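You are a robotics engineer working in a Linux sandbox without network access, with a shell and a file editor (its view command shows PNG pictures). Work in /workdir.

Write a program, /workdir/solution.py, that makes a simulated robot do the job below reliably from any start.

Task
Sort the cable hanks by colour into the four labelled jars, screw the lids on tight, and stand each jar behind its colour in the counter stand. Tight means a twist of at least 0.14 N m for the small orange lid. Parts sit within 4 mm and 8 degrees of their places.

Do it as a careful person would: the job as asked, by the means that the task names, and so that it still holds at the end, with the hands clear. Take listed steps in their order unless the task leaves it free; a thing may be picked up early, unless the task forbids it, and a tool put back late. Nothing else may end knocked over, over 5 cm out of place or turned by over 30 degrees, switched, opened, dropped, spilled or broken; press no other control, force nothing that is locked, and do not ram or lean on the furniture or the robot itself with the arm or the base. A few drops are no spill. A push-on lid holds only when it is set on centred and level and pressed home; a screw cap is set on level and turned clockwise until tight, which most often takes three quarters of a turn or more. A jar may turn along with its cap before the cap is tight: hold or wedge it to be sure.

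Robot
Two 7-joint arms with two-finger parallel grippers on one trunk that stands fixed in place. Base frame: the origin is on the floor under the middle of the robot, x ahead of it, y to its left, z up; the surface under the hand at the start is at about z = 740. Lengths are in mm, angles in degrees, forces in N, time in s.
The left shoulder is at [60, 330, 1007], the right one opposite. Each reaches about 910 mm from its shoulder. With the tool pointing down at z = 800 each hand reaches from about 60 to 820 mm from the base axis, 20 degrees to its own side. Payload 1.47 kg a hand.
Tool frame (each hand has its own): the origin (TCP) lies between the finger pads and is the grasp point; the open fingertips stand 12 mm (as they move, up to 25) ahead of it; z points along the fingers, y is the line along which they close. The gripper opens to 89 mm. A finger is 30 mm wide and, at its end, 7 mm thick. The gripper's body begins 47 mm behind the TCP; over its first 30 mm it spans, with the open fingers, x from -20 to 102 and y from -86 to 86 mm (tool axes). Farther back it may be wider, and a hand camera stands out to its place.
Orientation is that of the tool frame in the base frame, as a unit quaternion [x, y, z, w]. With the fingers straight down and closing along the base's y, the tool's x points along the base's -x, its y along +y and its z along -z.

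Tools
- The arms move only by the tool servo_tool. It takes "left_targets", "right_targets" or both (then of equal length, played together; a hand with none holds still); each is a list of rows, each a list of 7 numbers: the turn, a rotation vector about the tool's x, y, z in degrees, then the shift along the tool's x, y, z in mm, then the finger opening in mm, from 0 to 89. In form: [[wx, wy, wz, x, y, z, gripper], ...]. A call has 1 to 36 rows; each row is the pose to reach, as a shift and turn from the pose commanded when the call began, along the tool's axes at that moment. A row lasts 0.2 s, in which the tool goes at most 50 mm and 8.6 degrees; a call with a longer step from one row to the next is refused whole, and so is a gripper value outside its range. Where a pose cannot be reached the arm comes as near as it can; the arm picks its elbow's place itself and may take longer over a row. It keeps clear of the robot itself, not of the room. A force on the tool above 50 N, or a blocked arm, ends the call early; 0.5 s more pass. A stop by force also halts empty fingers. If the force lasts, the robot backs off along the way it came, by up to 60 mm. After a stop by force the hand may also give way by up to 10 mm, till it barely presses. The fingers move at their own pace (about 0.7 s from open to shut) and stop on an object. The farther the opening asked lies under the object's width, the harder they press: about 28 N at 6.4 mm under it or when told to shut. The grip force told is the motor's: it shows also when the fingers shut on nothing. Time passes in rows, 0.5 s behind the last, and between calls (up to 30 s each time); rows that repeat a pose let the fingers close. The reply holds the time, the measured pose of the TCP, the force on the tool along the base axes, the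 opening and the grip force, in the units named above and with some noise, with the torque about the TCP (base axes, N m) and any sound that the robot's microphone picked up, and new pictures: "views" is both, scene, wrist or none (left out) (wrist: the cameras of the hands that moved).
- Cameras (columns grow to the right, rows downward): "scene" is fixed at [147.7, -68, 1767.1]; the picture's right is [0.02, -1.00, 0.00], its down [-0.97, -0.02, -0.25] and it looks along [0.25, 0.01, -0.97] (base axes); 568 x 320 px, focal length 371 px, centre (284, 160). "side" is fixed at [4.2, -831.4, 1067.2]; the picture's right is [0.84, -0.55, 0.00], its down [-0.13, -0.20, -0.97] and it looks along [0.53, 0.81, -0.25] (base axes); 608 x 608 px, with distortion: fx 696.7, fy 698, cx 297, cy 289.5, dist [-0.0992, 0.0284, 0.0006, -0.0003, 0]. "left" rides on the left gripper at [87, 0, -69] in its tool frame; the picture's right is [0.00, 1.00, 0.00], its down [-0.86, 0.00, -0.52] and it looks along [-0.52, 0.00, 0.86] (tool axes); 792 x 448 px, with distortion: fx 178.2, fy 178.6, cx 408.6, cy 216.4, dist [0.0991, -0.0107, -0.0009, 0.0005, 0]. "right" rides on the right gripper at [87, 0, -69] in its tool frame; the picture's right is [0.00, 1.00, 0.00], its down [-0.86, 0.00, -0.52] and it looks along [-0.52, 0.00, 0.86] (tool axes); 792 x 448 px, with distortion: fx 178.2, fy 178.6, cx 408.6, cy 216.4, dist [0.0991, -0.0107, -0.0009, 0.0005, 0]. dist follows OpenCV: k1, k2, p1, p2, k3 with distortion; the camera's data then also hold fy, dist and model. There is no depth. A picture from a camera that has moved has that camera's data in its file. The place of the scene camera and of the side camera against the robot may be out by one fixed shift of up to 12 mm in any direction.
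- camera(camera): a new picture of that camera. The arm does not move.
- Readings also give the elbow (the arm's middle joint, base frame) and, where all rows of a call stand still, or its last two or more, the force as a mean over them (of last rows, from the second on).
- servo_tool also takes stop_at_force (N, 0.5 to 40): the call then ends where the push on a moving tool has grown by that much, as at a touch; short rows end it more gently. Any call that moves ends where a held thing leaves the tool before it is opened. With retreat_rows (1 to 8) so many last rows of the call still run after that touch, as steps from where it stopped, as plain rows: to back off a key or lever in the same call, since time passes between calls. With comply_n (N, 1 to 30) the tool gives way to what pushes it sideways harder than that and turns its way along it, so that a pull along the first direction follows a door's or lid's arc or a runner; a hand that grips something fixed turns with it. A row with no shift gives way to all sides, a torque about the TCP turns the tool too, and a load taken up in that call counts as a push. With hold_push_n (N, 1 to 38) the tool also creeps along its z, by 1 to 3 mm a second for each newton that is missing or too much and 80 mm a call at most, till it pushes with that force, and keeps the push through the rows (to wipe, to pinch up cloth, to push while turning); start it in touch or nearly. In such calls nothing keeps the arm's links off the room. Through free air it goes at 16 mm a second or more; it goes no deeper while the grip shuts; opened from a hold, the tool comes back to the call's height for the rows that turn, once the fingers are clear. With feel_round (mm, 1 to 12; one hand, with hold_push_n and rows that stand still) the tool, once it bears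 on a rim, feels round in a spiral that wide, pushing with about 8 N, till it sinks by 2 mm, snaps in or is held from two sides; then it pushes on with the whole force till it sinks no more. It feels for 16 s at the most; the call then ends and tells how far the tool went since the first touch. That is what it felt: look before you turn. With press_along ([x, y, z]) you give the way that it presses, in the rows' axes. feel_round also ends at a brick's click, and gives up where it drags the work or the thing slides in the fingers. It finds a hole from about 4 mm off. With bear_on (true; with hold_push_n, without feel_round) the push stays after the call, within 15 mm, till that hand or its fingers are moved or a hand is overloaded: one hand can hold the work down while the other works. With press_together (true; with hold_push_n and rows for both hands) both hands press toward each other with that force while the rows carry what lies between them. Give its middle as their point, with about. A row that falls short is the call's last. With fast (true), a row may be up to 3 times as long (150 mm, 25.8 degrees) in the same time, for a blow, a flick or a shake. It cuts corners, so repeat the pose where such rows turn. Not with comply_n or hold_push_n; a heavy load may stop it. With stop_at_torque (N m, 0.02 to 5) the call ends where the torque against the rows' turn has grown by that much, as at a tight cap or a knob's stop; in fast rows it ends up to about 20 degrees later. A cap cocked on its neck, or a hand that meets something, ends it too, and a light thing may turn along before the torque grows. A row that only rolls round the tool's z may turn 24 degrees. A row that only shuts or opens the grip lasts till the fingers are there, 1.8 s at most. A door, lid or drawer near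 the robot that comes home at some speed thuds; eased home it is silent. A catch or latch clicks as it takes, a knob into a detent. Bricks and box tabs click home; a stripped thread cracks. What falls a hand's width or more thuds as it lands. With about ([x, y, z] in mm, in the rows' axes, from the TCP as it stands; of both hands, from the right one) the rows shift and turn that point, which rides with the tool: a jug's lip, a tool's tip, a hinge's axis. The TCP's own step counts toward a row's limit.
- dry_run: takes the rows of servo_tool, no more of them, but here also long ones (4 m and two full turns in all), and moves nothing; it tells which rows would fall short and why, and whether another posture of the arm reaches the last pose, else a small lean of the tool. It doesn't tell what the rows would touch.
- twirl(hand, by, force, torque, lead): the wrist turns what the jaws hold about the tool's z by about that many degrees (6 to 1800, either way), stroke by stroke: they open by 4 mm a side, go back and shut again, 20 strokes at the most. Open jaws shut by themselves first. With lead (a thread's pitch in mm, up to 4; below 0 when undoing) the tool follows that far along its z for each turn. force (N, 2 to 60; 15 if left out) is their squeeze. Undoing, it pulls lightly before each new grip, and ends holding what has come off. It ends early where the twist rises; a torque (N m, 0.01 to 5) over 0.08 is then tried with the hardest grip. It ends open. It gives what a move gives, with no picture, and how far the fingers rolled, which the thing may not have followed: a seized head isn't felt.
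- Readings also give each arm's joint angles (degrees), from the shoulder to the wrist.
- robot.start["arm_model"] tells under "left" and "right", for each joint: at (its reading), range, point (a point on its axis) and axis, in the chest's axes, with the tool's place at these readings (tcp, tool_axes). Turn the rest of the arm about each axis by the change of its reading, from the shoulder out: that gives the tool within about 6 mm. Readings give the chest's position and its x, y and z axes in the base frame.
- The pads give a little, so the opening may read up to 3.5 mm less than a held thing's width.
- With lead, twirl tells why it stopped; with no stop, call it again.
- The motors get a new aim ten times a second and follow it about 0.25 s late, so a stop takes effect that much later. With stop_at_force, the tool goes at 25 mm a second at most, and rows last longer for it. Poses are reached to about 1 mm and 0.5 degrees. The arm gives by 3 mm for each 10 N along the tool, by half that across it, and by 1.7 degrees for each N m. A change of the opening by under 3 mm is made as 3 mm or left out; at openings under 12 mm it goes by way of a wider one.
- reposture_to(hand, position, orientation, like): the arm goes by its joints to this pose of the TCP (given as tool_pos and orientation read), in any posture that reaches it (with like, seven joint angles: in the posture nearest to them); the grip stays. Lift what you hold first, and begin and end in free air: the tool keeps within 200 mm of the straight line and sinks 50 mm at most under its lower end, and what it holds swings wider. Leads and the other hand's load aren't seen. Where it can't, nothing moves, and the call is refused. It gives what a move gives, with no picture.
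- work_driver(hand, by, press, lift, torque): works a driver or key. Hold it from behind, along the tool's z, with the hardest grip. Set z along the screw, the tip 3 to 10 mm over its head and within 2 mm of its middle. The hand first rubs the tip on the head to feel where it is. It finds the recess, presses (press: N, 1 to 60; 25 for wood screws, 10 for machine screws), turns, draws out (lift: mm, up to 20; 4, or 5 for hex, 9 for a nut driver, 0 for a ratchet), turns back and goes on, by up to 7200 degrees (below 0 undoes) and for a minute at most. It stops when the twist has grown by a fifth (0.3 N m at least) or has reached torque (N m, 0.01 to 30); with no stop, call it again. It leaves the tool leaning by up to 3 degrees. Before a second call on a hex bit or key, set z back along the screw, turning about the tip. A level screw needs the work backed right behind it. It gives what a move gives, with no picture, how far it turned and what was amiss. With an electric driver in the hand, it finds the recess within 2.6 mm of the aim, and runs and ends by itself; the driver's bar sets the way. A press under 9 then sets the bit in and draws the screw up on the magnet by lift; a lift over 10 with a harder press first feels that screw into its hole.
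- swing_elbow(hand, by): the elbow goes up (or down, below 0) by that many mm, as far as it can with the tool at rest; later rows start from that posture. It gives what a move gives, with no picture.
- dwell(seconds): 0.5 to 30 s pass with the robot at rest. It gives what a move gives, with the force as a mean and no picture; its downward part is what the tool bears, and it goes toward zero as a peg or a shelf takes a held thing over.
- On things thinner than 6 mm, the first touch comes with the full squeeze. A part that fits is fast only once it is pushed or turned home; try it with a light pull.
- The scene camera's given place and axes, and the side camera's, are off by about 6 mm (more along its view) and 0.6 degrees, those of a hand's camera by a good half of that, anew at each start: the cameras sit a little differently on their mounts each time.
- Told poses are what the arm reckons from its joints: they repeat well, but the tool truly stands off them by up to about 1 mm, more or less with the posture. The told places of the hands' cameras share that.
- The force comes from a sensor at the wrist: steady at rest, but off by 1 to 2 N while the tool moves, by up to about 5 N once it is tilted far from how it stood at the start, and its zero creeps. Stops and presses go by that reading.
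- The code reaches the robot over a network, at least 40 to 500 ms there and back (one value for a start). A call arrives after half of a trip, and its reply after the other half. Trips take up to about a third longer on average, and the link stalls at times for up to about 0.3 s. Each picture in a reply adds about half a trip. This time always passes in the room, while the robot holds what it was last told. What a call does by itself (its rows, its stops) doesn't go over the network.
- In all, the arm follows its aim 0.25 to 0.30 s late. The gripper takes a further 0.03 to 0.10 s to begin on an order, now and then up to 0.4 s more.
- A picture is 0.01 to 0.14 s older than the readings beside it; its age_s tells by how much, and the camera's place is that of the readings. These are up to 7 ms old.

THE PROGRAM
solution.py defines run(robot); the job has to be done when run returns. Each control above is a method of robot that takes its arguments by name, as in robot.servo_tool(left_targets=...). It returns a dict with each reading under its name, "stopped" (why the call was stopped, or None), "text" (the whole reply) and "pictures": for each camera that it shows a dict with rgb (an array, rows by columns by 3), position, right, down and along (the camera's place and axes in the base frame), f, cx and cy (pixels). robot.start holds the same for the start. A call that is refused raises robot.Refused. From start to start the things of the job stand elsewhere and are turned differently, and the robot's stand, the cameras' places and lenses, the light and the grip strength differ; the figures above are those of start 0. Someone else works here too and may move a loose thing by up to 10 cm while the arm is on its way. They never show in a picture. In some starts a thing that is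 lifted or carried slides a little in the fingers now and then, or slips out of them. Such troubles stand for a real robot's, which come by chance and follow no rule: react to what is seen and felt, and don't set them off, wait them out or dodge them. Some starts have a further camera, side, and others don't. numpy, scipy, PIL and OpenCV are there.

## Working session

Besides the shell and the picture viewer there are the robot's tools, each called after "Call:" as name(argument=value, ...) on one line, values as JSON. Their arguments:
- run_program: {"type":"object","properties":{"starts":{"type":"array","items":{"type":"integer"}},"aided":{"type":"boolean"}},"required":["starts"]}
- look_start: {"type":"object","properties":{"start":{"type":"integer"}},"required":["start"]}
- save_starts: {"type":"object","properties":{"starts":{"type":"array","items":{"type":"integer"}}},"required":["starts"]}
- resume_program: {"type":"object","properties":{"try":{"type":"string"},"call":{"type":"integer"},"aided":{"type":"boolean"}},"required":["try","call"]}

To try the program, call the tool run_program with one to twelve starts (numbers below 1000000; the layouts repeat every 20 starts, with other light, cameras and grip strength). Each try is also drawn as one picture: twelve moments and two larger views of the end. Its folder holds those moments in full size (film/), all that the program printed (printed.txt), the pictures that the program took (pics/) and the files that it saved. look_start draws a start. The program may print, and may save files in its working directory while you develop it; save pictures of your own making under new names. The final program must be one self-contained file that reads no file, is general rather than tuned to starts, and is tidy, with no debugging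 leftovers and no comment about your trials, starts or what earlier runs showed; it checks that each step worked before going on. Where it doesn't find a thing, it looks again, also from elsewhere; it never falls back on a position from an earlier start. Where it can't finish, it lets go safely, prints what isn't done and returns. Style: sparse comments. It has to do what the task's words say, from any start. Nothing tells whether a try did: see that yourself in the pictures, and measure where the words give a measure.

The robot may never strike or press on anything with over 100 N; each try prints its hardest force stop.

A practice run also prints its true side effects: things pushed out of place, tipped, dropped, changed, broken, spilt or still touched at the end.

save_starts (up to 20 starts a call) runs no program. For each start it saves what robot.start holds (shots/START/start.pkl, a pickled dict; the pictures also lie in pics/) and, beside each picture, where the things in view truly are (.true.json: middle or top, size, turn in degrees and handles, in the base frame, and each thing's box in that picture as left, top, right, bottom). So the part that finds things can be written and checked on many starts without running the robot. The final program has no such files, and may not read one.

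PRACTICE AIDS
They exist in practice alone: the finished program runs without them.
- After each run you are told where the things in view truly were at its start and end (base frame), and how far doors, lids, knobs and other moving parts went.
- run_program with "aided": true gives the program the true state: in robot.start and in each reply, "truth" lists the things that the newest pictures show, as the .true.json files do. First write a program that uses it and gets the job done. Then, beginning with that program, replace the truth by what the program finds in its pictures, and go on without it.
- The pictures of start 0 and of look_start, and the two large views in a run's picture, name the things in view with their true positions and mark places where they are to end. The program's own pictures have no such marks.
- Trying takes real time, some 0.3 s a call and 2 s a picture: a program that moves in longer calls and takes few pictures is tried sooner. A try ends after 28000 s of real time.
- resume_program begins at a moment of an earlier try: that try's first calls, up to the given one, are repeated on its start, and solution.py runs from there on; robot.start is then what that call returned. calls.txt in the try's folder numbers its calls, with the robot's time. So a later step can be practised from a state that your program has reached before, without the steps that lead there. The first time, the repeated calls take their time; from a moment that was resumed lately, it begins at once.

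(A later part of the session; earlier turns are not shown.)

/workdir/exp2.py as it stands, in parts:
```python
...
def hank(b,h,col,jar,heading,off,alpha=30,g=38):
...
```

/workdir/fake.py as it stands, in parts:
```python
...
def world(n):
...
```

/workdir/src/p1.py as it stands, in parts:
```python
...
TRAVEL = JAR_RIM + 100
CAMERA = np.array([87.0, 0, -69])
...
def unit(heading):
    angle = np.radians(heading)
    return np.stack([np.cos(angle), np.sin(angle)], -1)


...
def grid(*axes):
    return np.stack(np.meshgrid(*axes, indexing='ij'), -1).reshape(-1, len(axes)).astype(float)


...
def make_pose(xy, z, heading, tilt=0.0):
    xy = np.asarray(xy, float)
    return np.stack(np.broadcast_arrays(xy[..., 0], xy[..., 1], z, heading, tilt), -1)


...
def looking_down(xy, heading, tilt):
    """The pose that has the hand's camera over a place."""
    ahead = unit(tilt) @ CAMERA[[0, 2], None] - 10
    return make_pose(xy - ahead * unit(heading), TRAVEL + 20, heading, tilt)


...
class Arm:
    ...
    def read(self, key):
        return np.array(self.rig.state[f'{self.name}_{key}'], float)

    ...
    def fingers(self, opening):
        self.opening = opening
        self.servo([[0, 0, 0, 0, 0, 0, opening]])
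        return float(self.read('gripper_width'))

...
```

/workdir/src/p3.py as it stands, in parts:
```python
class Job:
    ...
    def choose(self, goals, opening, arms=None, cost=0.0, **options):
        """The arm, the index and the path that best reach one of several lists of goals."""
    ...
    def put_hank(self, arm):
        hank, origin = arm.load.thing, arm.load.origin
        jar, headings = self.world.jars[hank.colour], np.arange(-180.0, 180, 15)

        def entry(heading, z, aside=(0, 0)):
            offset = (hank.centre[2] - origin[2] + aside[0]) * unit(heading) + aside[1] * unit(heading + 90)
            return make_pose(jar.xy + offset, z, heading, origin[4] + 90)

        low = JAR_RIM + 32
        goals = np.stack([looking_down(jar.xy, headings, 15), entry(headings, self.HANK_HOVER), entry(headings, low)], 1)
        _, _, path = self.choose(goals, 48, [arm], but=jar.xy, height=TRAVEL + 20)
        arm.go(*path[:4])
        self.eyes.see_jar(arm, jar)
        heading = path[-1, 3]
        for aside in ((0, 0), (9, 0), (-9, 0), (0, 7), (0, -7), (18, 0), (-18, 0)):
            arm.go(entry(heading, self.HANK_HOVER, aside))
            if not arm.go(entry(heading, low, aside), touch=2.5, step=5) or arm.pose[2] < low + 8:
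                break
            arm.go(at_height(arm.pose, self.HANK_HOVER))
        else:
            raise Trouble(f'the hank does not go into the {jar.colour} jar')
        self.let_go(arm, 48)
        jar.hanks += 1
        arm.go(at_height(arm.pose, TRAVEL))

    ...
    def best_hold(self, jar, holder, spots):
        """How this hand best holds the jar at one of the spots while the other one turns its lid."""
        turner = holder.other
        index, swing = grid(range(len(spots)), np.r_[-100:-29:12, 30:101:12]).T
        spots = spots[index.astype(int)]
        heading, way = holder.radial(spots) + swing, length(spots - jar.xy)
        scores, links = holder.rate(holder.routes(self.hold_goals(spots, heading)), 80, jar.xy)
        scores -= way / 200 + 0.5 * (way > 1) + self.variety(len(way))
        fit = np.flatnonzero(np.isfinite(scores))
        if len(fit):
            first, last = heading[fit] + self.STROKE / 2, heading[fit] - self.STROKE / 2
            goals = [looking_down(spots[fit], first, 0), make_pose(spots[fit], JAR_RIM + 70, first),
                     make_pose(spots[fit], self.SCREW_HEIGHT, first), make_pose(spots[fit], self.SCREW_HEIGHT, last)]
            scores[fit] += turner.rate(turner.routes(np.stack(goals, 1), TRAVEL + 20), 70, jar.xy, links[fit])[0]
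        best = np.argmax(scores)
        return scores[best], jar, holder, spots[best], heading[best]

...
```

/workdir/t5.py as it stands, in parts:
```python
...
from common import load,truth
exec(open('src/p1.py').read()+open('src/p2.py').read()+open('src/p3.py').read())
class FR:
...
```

```bash
cd /workdir && python3 - <<'E'
s=open('src/p1.py').read()
s=s.replace('''    """The pose that has the hand's camera over a place."""
    ahead = unit(tilt) @ CAMERA[[0, 2], None] - 10
    return make_pose(xy - ahead * unit(heading), TRAVEL + 20, heading, tilt)
''','''    """A pose from which the hand's camera looks steeply into a jar, past the fingers."""
    ahead = unit(tilt) @ CAMERA[[0, 2]] + 210 * np.tan(np.radians(np.maximum(tilt - 20, -3)))
    return make_pose(xy - ahead[..., None] * unit(heading), TRAVEL + 15, heading, tilt)
''')
open('src/p1.py','w').write(s)
s=open('src/p3.py').read()
s=s.replace('''        jar, headings = self.world.jars[hank.colour], np.arange(-180.0, 180, 15)
''','''        jar = self.world.jars[hank.colour]
        headings, tilts = grid(np.arange(-180, 180, 12), (15, 35)).T
''')
s=s.replace('''        goals = np.stack([looking_down(jar.xy, headings, 15), entry(headings, self.HANK_HOVER), entry(headings, low)], 1)
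        _, _, path = self.choose(goals, 48, [arm], but=jar.xy, height=TRAVEL + 20)
''','''        goals = [looking_down(jar.xy, headings, tilts), entry(headings, self.HANK_HOVER), entry(headings, low)]
        _, _, path = self.choose(np.stack(goals, 1), 48, [arm], tilts / 40, but=jar.xy, height=TRAVEL + 15)
''')
s=s.replace("< -2.2:","< -3.2:").replace("way / 200 + 0.5 * (way > 1)","way / 200 + 1.0 * (way > 1)")
open('src/p3.py','w').write(s)
s=open('t5.py').read()
s=s.replace("V=0\n","""V=0
ob=Job.best_hold
def bh(self,jar,h,spots):
    r=ob(self,jar,h,spots)
    if len(spots)==1 and np.isfinite(r[0]): B.append(r[0])
    return r
Job.best_hold=bh
op=Job.prepare_hold
def ph(self,pairs):
    B.clear()
    try: return op(self,pairs)
    finally: EV.append('(%.1f)'%max(B,default=-99))
Job.prepare_hold=ph
B=[]
""")
open('t5.py','w').write(s)
E
export OMP_NUM_THREADS=1; (python3 t5.py 0 1 2 3 4 5 6 7 8 9 > o1.txt 2>&1 &  python3 t5.py 10 11 12 13 14 15 16 17 18 19 > o2.txt 2>&1; wait); cat o1.txt o2.txt | sed 's/\[ */[/g; s/\. */ /g; s/cap://g' | cut -c1-250
```

```text
0 [549 -65 ] 770 3 16 r r r r-25 l l l l-25 (-1 0) l p[-76 195 ] (-2 0) r g[-131 -100 ] r SHIFT (-3 6) r w[-85 -250 ] l SHIFT (-3 7) r b[-85 75 ] r l r r
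Setback: no arm has a clear way to [365 -224 ] 
Setback: no jar can be held for its lid 
Setback: no arm has a clear way to [408 -90 ] 
Setback: no jar can be held for its lid 
Setback: no jar can be held for its lid 
Setback: no arm has a clear way to [308 -114 ] 
Setback: a lid is missing 
Setback: a lid is missing 
Setback: a lid is missing 
Not done: the lid of the white jar is not tight 
Not done: the white jar is not in the stand 
Not done: the pink jar is not in the stand 
Not done: the green jar is not in the stand 
Not done: the lid of the blue jar is not tight 
Not done: the blue jar is not in the stand 
1 [499 -115 ] 1020 5 29 r r r r l l l-15 l-25 (-1 8) l p[-76 195 ] (-2 1) r (-99 0) (-1 4) g[-128 -111 ] r SHIFT (-4 1) r (-99 0) (-99 0) r SHIFT (-99 0) l
Setback: no arm has a clear way to [468 285 ] 
2 [599 85 ] 814 5 16 l l l l r r r r-25 (-0 8) r w[-76 -195 ] (-1 9) l b[-131 100 ] l SHIFT (-99 0) l (-2 6) p[-125 200 ] r SHIFT (-99 0) l g[-125 -25 ] l l l l
3 [499 35 ] 788 2 18 r r r r l l l l (-2 1) l b[-124 92 ] l SHIFT (-99 0) l p[-85 250 ] r SHIFT (-6 6) l g[-125 -0 ] (-7 5) l w[-76 -195 ] r l l30 r
Setback: no arm has a clear way to [389 -161 ] 
Setback: no jar can be held for its lid 
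Setback: no jar can be held for its lid 
Setback: a lid is missing 
Setback: a lid is missing 
Setback: a lid is missing 
Setback: a lid is missing 
Setback: a lid is missing 
Setback: a lid is missing 
Setback: a lid is missing 
Not done: the white jar is not in the stand 
Not done: the lid of the pink jar is not tight 
Not done: the pink jar is not in the stand 
Not done: the green jar is not in the stand 
Not done: the blue jar is not in the stand 
4 [499 85 ] 1192 4 34 r r r r-25 l l l l (-4 8) r g[-131 -100 ] l SHIFT (-99 0) l b[-105 25 ] r SHIFT (-99 0) l (-99 0) (-99 0) (-5 9) r w[-105 -250 ]
Setback: short 
5 [599 -15 ] 741 3 9 r r r r l l l l-25 (-1 2) l p[-76 195 ] (-1 5) r g[-113 -100 ] (-1 6) r w[-76 -195 ] (-2 2) l b[-131 100 ] r l r r
6 [599 35 ] 791 6 17 r r r r l l l l (-1 8) l b[-128 113 ] (-1 6) r w[-62 -210 ] l SHIFT (-99 0) l p[-125 225 ] r SHIFT (-99 0) l g[-125 -0 ] r l l r15
7 [649 -115 ] 757 5 10 l l l l r r r r (-0 9) l p[-76 195 ] (-1 6) r g[-125 -114 ] (-2 5) l b[-131 100 ] r SHIFT (-99 0) r w[-165 -0 ] r l15 HIGH r15 r
Setback: no arm has a clear way to [443 -121 ] 
8 [549 35 ] 841 3 21 l l l l r r r r-25 (-2 1) l b[-122 91 ] l SHIFT (-99 0) l p[-85 250 ] r SHIFT (-99 0) l g[-125 -0 ] r SHIFT (-99 0) l (-4 7) w[-105 -150 ] r l HIGH r l
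9 [649 -115 ] 736 5 9 l l l l r r r r-25 (-0 8) l p[-89 200 ] (-1 5) r g[-131 -100 ] (-2 7) l b[-131 100 ] r SHIFT (-99 0) r w[-205 -225 ] r r r r
Setback: no arm has a clear way to [513 39 ] 
10 [649 -65 ] 798 3 12 l l l l r r r r (-1 0) l p[-76 195 ] (-1 7) r g[-131 -100 ] (-1 6) l (-0 9) b[-131 100 ] r SHIFT (-99 0) r w[-185 -225 ] r l15 r r15
11 [649 -115 ] 754 6 11 r r r r l l l l (-1 1) l p[-76 195 ] (-1 4) r b[-131 100 ] (-1 1) r g[-131 -100 ] r SHIFT (-99 0) r w[-205 -175 ] r l15 r r
Setback: short 
12 [649 85 ] 786 3 11 r r r r l l l l (-0 7) r w[-76 -195 ] (-1 2) r g[-131 -100 ] (-1 8) l b[-131 100 ] l SHIFT (-99 0) l p[-225 25 ] l l l l
13 [499 -15 ] 794 3 20 r r r-25 r l l l l-25 (-2 4) r g[-131 -100 ] l SHIFT (-3 9) l p[-85 250 ] r SHIFT (-3 7) r w[-105 -250 ] (-3 6) r b[-131 100 ] r l r r
14 [549 35 ] 746 3 11 r r r r-25 l l l l (-0 7) r w[-68 -212 ] (-1 4) r g[-131 -100 ] (-1 8) l b[-131 100 ] l SHIFT (-4 2) l p[-105 225 ] r l r r
15 [549 -15 ] 731 2 9 r r r r-25 l l l l-25 (-1 5) l p[-76 195 ] (-1 8) r g[-131 -100 ] (-1 7) l b[-131 100 ] (-2 3) r w[-93 -202 ] r l r r
16 [649 35 ] 752 3 11 r r r r l l l l (-1 5) r w[-76 -195 ] (-1 4) l g[-131 -100 ] (-2 4) l b[-131 100 ] l SHIFT (-99 0) l p[-165 200 ] r l r r30
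17 [549 -15 ] 750 4 9 l l l l-25 r r r r-25 (-1 5) r w[-96 -209 ] (-2 2) l p[-76 195 ] (-1 2) r g[-131 -100 ] (-1 8) l b[-131 100 ] r l r r
18 [649 -65 ] 757 5 12 l l l l r r r r (-0 9) l p[-76 195 ] (-1 7) r g[-131 -100 ] (-1 6) l b[-131 100 ] r SHIFT (-99 0) r w[-165 -200 ] r l15 r r15
Setback: no arm has a clear way to [513 39 ] 
19 [649 -65 ] 827 5 17 l l l l r r r r (-0 9) l p[-76 195 ] (-1 7) r g[-131 -100 ] (-1 1) l r SHIFT (-4 7) b[-185 125 ] HIGH r15 SHIFT (-99 0) r w[-165 250 ] r l15 l r
```

```bash
cd /workdir; ls; wc -l src/*.py; cat src/p1.py
```

```text
base.py
common.py
ds.py
emu.py
exp1.py
exp2.py
exp3.py
exp4.py
exp5.py
exp6.py
exp7.py
fake.py
kin.py
lg.sh
mounts.pkl
o1.txt
o2.txt
oracle.pkl
pics
runs
s1.py
s10.py
s11.py
s2.py
s3.py
s4.py
s5.py
s6.py
s7.py
s8.py
s9.py
sheet.py
shots
solution.py
src
src_v1
start0
t1.py
t2.py
t3.py
t4.py
t5.py
tv.py
v
vis.py
   45 src/aid.py
   35 src/dbg.py
  382 src/p1.py
  394 src/p2.py
  492 src/p3.py
 1348 total
"""Sort cable hanks into their jars, screw the lids on and stand the jars in the counter stand.

A pose is (x, y, z, heading, tilt): the hand's camera side faces the heading, and the fingers
are swung from straight down toward the heading by the tilt.
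"""
from contextlib import suppress
from dataclasses import dataclass
from functools import cached_property

import cv2
import numpy as np
from scipy.ndimage import gaussian_filter1d
from scipy.optimize import least_squares, linear_sum_assignment
from scipy.spatial.transform import Rotation

COLOURS = ('white', 'pink', 'green', 'blue')
HANKS_PER_JAR, HANK_LENGTH = 2, 113.0
TABLE, MAT = 740.0, 748.0
JAR_RADIUS, JAR_RIM = 27.5, MAT + 140
LID_RADIUS, LID_HEIGHT = 29.5, 16.0
STAND_HALF, STAND_TOP, STAND_FLOOR = np.array([39.0, 155.0]), MAT + 31, MAT + 8
CAPPED_TOP, PLACED_TOP = MAT + 143, STAND_FLOOR + 143
HOLE_RADIUS, HOLES = 28.5, np.array([(0.0, 114), (0, 38), (0, -38), (0, -114)])
MAT_SPAN, BENCH_SPAN = np.array([(-266, -395), (45, 395)]), np.array([(-305, -520), (70, 520)])
WALLS = 700.0
TRAVEL = JAR_RIM + 100
CAMERA = np.array([87.0, 0, -69])
HOME_JOINTS = (0, -42, 0, 138, 0, 83, 0)


class Trouble(Exception):
    """A step did not go as intended."""


class OutOfReach(Trouble):
    """No arm has a clear way there."""


def unit(heading):
    angle = np.radians(heading)
    return np.stack([np.cos(angle), np.sin(angle)], -1)


def bearing(vector):
    return np.degrees(np.arctan2(vector[..., 1], vector[..., 0]))


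def wrap(angle, around=0.0):
    return (angle - around + 180) % 360 - 180 + around


def length(vector):
    return np.linalg.norm(vector, axis=-1)


def grid(*axes):
    return np.stack(np.meshgrid(*axes, indexing='ij'), -1).reshape(-1, len(axes)).astype(float)


def turned(offsets, angle):
    return offsets @ np.array([unit(angle), unit(angle + 90)])


def lifted(xy, z):
    xy = np.asarray(xy, float)
    return np.stack(np.broadcast_arrays(xy[..., 0], xy[..., 1], z), -1)


def make_pose(xy, z, heading, tilt=0.0):
    xy = np.asarray(xy, float)
    return np.stack(np.broadcast_arrays(xy[..., 0], xy[..., 1], z, heading, tilt), -1)


def at_height(pose, z):
    return make_pose(pose[..., :2], z, pose[..., 3], pose[..., 4])


def looking_down(xy, heading, tilt):
    """A pose from which the hand's camera looks steeply into a jar, past the fingers."""
    ahead = unit(tilt) @ CAMERA[[0, 2]] + 210 * np.tan(np.radians(np.maximum(tilt - 20, -3)))
    return make_pose(xy - ahead[..., None] * unit(heading), TRAVEL + 15, heading, tilt)


def tool_axes(pose):
    (ch, sh), (ct, st) = np.moveaxis(unit(pose[..., 3]), -1, 0), np.moveaxis(unit(pose[..., 4]), -1, 0)
    columns = [(ch * ct, sh * ct, st), (sh, -ch, 0 * ch), (ch * st, sh * st, -ct)]
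    return np.stack([np.stack(column, -1) for column in columns], -1)


def hand_outline(opening):
    """Points on the outside of the gripper and its camera, in the tool frame."""
    tip, knee_y, knee_z = (np.interp(opening, (25, 59, 89), values)
                           for values in ((25, 20, 12), (63, 76, 86), (-45, -55, -70)))
    pad = opening / 2
    finger = [(pad + 7, tip), (pad + 10, tip - 20), (pad + 13, tip - 40),
              ((pad + 13 + knee_y) / 2, (tip - 40 + knee_z) / 2), (knee_y, knee_z)]
    half = [(x, y, z) for x in (-15, 0, 15) for y, z in finger]
    half += [(x, y, z) for x in (-20, 33) for y, z in ((15, -47), (52, -60), (52, -110), (25, -150))]
    half += [(-55, 17, -82), (-55, 17, -120), (60, 12, -95), (77, 15, -77), (100, 15, -65), (110, 15, -85)]
    return np.vstack([half, np.multiply(half, (1, -1, 1))])


@dataclass(eq=False)
class Hank:
    colour: str
    centre: np.ndarray
    heading: float


@dataclass(eq=False)
class Jar:
    colour: str
    xy: np.ndarray = None
    lid: np.ndarray = None
    hanks: int = 0
    turned: float = 0.0
    tight: bool = False
    placed: bool = False


@dataclass
class Load:
    """A thing in a hand, and the pose in which it was taken."""
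    thing: object
    origin: np.ndarray


class World:
    """What is known of the bench. A lid is given by the middle of its top."""

    def __init__(self):
        self.stand, self.angle = None, 0.0
        self.holes, self.jars = {}, {colour: Jar(colour) for colour in COLOURS}
        self.lids, self.hanks = [], []

    def at(self, offsets):
        return self.stand + turned(np.asarray(offsets, float), self.angle)

    def offset(self, points):
        return turned(points[..., :2] - self.stand, -self.angle)

    def floor(self, xy):
        offset = self.offset(xy)
        return MAT if np.all((offset > MAT_SPAN[0] - 25) & (offset < MAT_SPAN[1] + 25)) else TABLE

    def standing(self):
        return [jar for jar in self.jars.values() if jar.xy is not None]

    def posts(self, but=None):
        """Loose things as upright cylinders (x, y, radius, top), leaving out the thing at `but`."""
        things = [(jar.xy, [(*jar.xy, LID_RADIUS, JAR_RIM if jar.lid is None else jar.lid[2])])
                  for jar in self.standing()]
        things += [(lid[:2], [(*lid[:2], LID_RADIUS, lid[2])]) for lid in self.lids]
        things += [(h.centre[:2], [(*h.centre[:2] + s * unit(h.heading), 14, h.centre[2] + 7)
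                                   for s in (-44, -22, 0, 22, 44)]) for h in self.hanks]
        kept = [post for xy, posts in things if but is None or length(xy - but[:2]) > 10 for post in posts]
        return np.array(kept).reshape(-1, 4)

    def clearance(self, points, posts):
        """Distance from points to the posts, the stand, the board behind it and the walls."""
        offset, z = self.offset(points), points[..., 2]
        beside = np.abs(offset) - STAND_HALF
        stand = length(np.maximum(np.concatenate([beside, z[..., None] - STAND_TOP], -1), 0))
        board = np.maximum(75 + 0.3 * (z - MAT) - offset[..., 0], np.abs(offset[..., 1]) - 300)
        gap = np.minimum.reduce([stand, board, WALLS - np.abs(offset[..., 1])])
        for x, y, radius, top in posts:
            out = np.hypot(points[..., 0] - x, points[..., 1] - y) - radius
            gap = np.minimum(gap, np.hypot(np.maximum(out, 0), np.maximum(z - top, 0)))
        return gap


class Rig:
    """The robot, with its latest readings."""

    def __init__(self, robot):
        self.robot, self.state, self.world = robot, robot.start, World()
        self.arms = [Arm(self, 'left'), Arm(self, 'right')]
        self.arms[0].other, self.arms[1].other = self.arms[::-1]

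    def call(self, name, **arguments):
        try:
            self.state = getattr(self.robot, name)(**arguments)
        except self.robot.Refused as refusal:
            raise Trouble(f'{name} refused: {refusal}')
        return self.state['stopped']


class Arm:
    LINK_RADII, HAND_RADII = np.array([70, 70, 70, 70, 70, 65, 60, 52, 42]), np.array([60, 90, 30])
    LINK_MARGINS = np.array([45, 45, 45, 45, 45, 45, 40, 35, 25, 0, 0, 0])

    def __init__(self, rig, name):
        self.rig, self.name, self.other = rig, name, None
        self.side = 1 if name == 'left' else -1
        self.opening, self.load, self.shunned = 89.0, None, np.zeros((0, 5))
        model, chest = rig.state['arm_model'][name], np.array(rig.state['chest position'])
        self.zero, self.limits = np.array(model['at']), np.array(model['range'])
        self.limits[[1, 2, 3, 5]] = (-85, 110), (-125, 125), (25, 178), (-70, 150)
        self.points, self.tcp = np.array(model['point']) + chest, np.array(model['tcp']) + chest
        self.axes = np.array(model['axis']) / length(np.array(model['axis']))[:, None]
        self.frame = np.array(model['tool_axes']).T
        self.shoulder = self.points[0, :2]

    def read(self, key):
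        return np.array(self.rig.state[f'{self.name}_{key}'], float)

    @property
    def rotation(self):
        return Rotation.from_quat(self.read('orientation')).as_matrix()

    @property
    def pose(self):
        position, axes = self.read('tool_pos'), self.rotation
        heading = wrap(bearing(axes[:, 1]) + 90, self.radial(position))
        return np.array([*position, heading, np.degrees(np.arctan2(axes[:2, 2] @ unit(heading), -axes[2, 2]))])

    def radial(self, place):
        return bearing(place[..., :2] - self.shoulder)

    def chain(self, joints):
        """Tool position and axes, and each joint's point and axis, for rows of joint angles."""
        turn, shift = np.tile(np.eye(3), (len(joints), 1, 1)), np.zeros((len(joints), 3))
        points, axes = [], []
        for point, axis, angle in zip(self.points, self.axes, (joints - self.zero).T):
            points.append(turn @ point + shift)
            axes.append(turn @ axis)
            turn = turn @ Rotation.from_rotvec(np.outer(angle, axis), degrees=True).as_matrix()
            shift = points[-1] - turn @ point
        return turn @ self.tcp + shift, turn @ self.frame, np.stack(points, 1), np.stack(axes, 1)

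    def follow(self, joints, poses, rounds=3):
        """The joint angles that the servo reaches next, its miss, and points along the links."""
        wanted = tool_axes(poses)
        for _ in range(rounds):
            tcp, frame, points, axes = self.chain(joints)
            spin = Rotation.from_matrix(wanted @ frame.transpose(0, 2, 1)).as_rotvec()
            error = np.hstack([poses[:, :3] - tcp, 200 * spin])
            jacobian = np.concatenate([np.cross(axes, tcp[:, None] - points), 200 * axes], 2)
            normal = jacobian.transpose(0, 2, 1) @ jacobian + 25 * np.eye(6)
            step = (jacobian @ np.linalg.solve(normal, error[..., None]))[..., 0]
            joints = joints + np.degrees(step / np.maximum(1, np.abs(step).max(1, keepdims=True) / 0.4))
        return joints, length(error), self.links(points)

    @staticmethod
    def links(points):
        shoulder, upper, elbow, wrist, flange = (points[:, i] for i in (1, 2, 3, 5, 6))
        return np.stack([*np.linspace(shoulder, upper, 4), *np.linspace(elbow, wrist, 4), flange], 1)

    def spheres(self, with_hand=True):
        tcp, frame, points, _ = self.chain(self.read('joint angles')[None])
        hand = tcp + np.array([(0, 0, -10), (0, 0, -75), (90, 0, -80)]) @ frame[0].T
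        return np.vstack([self.links(points)[0], hand[:3 * with_hand]])

    def rate(self, paths, opening, but=None, others=None):
        """Scores paths by their room to obstacles and joint limits (-inf: unfit); gives the links at their ends."""
        world, outline, count = self.rig.world, hand_outline(opening), len(paths)
        posts = world.posts(but)
        bases = [(*arm.shoulder, 65, arm.points[0, 2] + 60) for arm in (self, self.other)]
        others = self.other.spheres() if others is None else others
        others = np.broadcast_to(others, (count, *others.shape[-2:]))
        radii = np.r_[self.LINK_RADII, np.zeros(len(outline))]
        margins = np.r_[self.LINK_MARGINS[:9], np.zeros(len(outline))]
        sizes = np.r_[self.LINK_RADII, self.HAND_RADII] + 2 * np.sqrt(np.outer(margins, self.LINK_MARGINS))
        sizes = sizes[:, :others.shape[1]]
        joints, links = np.tile(self.read('joint angles'), (count, 1)), np.zeros((count, 9, 3))
        apart = paths[:, 2:, None] - self.shunned
        apart[..., 3] = wrap(apart[..., 3])
        live = np.flatnonzero(np.all(length(apart * (1, 1, 1, 3, 3)) > 40, (1, 2)))
        paths = np.concatenate([np.tile(self.pose, (count, 1, 1)), paths], 1)
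        room, slack, effort = np.full(count, 25.0), np.full(count, 35.0), np.zeros(count)
        for leg in range(1, paths.shape[1]):
            first, change = paths[:, leg - 1], paths[:, leg] - paths[:, leg - 1]
            span = np.maximum(length(change[:, :3]) / 50, length(change[:, 3:]) / 12)
            effort += span
            for part in np.linspace(0, 1, int(span.max()) + 2)[1:]:
                if not len(live):
                    break
                poses = first[live] + part * change[live]
                joints[live], miss, links[live] = self.follow(joints[live], poses)
                hand = poses[:, None, :3] + outline @ tool_axes(poses).transpose(0, 2, 1)
                body = np.concatenate([links[live], hand], 1)
                gap = world.clearance(body, posts)
                gap = np.minimum(gap, (length(body[:, :, None] - others[live, None]) - sizes).min(2))
                gap[:, 6:] = np.minimum(gap[:, 6:], world.clearance(body[:, 6:], bases))
                gap = np.minimum(gap - radii, 10 * (body[..., 2] - radii - TABLE + 1))
                inside = np.minimum(joints[live] - self.limits[:, 0], self.limits[:, 1] - joints[live]).min(1)
                room[live] = np.minimum(room[live], gap.min(1))
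                slack[live] = np.minimum(slack[live], np.where(miss < 3, inside, 0))
                live = live[(room[live] > 2) & (slack[live] > 5)]
        scores = np.full(count, -np.inf)
        scores[live] = np.log(room[live] / 25 * slack[live] / 35) - effort[live] / 60 - (joints[live, 2] / 90) ** 2
        return scores, links

    def routes(self, goals, height=TRAVEL):
        """Paths that rise, swing round the shoulder and go down to each list of goals."""
        goals = np.array(goals, float)
        goals[..., 3] += (wrap(goals[:, 0, 3], self.radial(goals[:, 0])) - goals[:, 0, 3])[:, None]
        start = self.pose
        up = np.tile(at_height(start, max(start[2], height)), (len(goals), 1))
        over = at_height(goals[:, 0], np.maximum(goals[:, 0, 2], height))
        middle = (up + over) / 2
        reach = (length(up[:, :2] - self.shoulder) + length(over[:, :2] - self.shoulder)) / 2
        middle[:, :2] = self.shoulder + reach[:, None] * unit((self.radial(up) + self.radial(over)) / 2)
        return np.concatenate([np.stack([up, middle, over], 1), goals], 1)

    def plan(self, goals, opening, but=None, height=TRAVEL, cost=0.0, others=None):
        """The best of several lists of goals, as (score, index, path)."""
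        paths = self.routes(goals, height)
        scores = self.rate(paths, opening, but, others)[0] - cost
        best = int(np.argmax(scores))
        return scores[best], best, paths[best]

    def servo(self, rows, **options):
        return self.rig.call('servo_tool', **{f'{self.name}_targets': np.asarray(rows, float).tolist()}, **options)

    def rows(self, poses):
        axes = self.rotation
        turns = Rotation.from_matrix(axes.T @ tool_axes(poses)).as_rotvec(degrees=True)
        shifts = (poses[:, :3] - self.read('tool_pos')) @ axes
        return np.c_[turns, shifts, np.full(len(poses), self.opening)]

    def go(self, *path, opening=None, step=45.0, touch=None):
        """Moves through poses. With `touch` it ends where it meets that force, and tells whether it did."""
        if opening is not None:
            self.opening = opening
        poses = [self.pose]
        for goal in path:
            change = goal - poses[-1]
            rows = max(length(change[:3]) / step, length(change[3:]) / 7.5)
            if rows > 0.1 or goal is path[-1]:
                poses += list(np.linspace(poses[-1], goal, int(rows) + 2)[1:])
        for first in range(1, len(poses), 36):
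            part = np.array(poses[first:first + 36])
            stopped = self.servo(self.rows(part), **({'stop_at_force': touch} if touch else {}))
            if self.load and self.read('gripper_width') < 8:
                self.load = None
                raise Trouble(f'something slipped out of the {self.name} hand')
            if stopped and touch:
                return True
            miss = self.pose - part[-1]
            if stopped or length(miss[:3]) > 8 or max(abs(wrap(miss[3])), abs(miss[4])) > 4:
                self.shunned = np.vstack([self.shunned, path[-1]])
                raise Trouble(stopped or f'the {self.name} arm fell short')
        return False

    def settle(self, pose, **options):
        """Goes to a pose in free air, and corrects what a contact before it has left."""
        self.go(pose, **options)
        if length(self.pose[:3] - pose[:3]) > 0.8:
            self.go(pose)

    def fingers(self, opening):
        self.opening = opening
        self.servo([[0, 0, 0, 0, 0, 0, opening]])
        return float(self.read('gripper_width'))

    def feel(self, **options):
        """Force and torque at rest."""
        self.servo([[0, 0, 0, 0, 0, 0, self.opening]] * 3, **options)
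        return np.array([self.read('force'), self.read('ft_torque')])

    def rest_pose(self):
        return make_pose((330, self.rig.world.stand[1] + self.side * 410), TRAVEL + 50, 0.0)

    def unwind(self):
        """Goes to the rest pose by the joints, into the plain elbow-up posture."""
        goal = self.rest_pose()
        joints = self.follow(np.array([HOME_JOINTS], float), goal[None], 25)[0][0]
        stopped = self.rig.call('reposture_to', hand=self.name, position=goal[:3].tolist(), like=joints.tolist(),
                                orientation=Rotation.from_matrix(tool_axes(goal)).as_quat().tolist())
        if stopped:
            raise Trouble(stopped)

    def resting(self):
        return length(self.pose - self.rest_pose()) < 10

    def rest(self):
        if not self.resting():
            score, _, path = self.plan([[self.rest_pose()]], 70, self.pose, TRAVEL + 20, others=self.other.spheres(False))
            self.go(*(path if np.isfinite(score) else path[:1]))
        if not self.resting() or np.abs(self.read('joint angles')[[2, 4]]).max() > 40:
            self.unwind()
```

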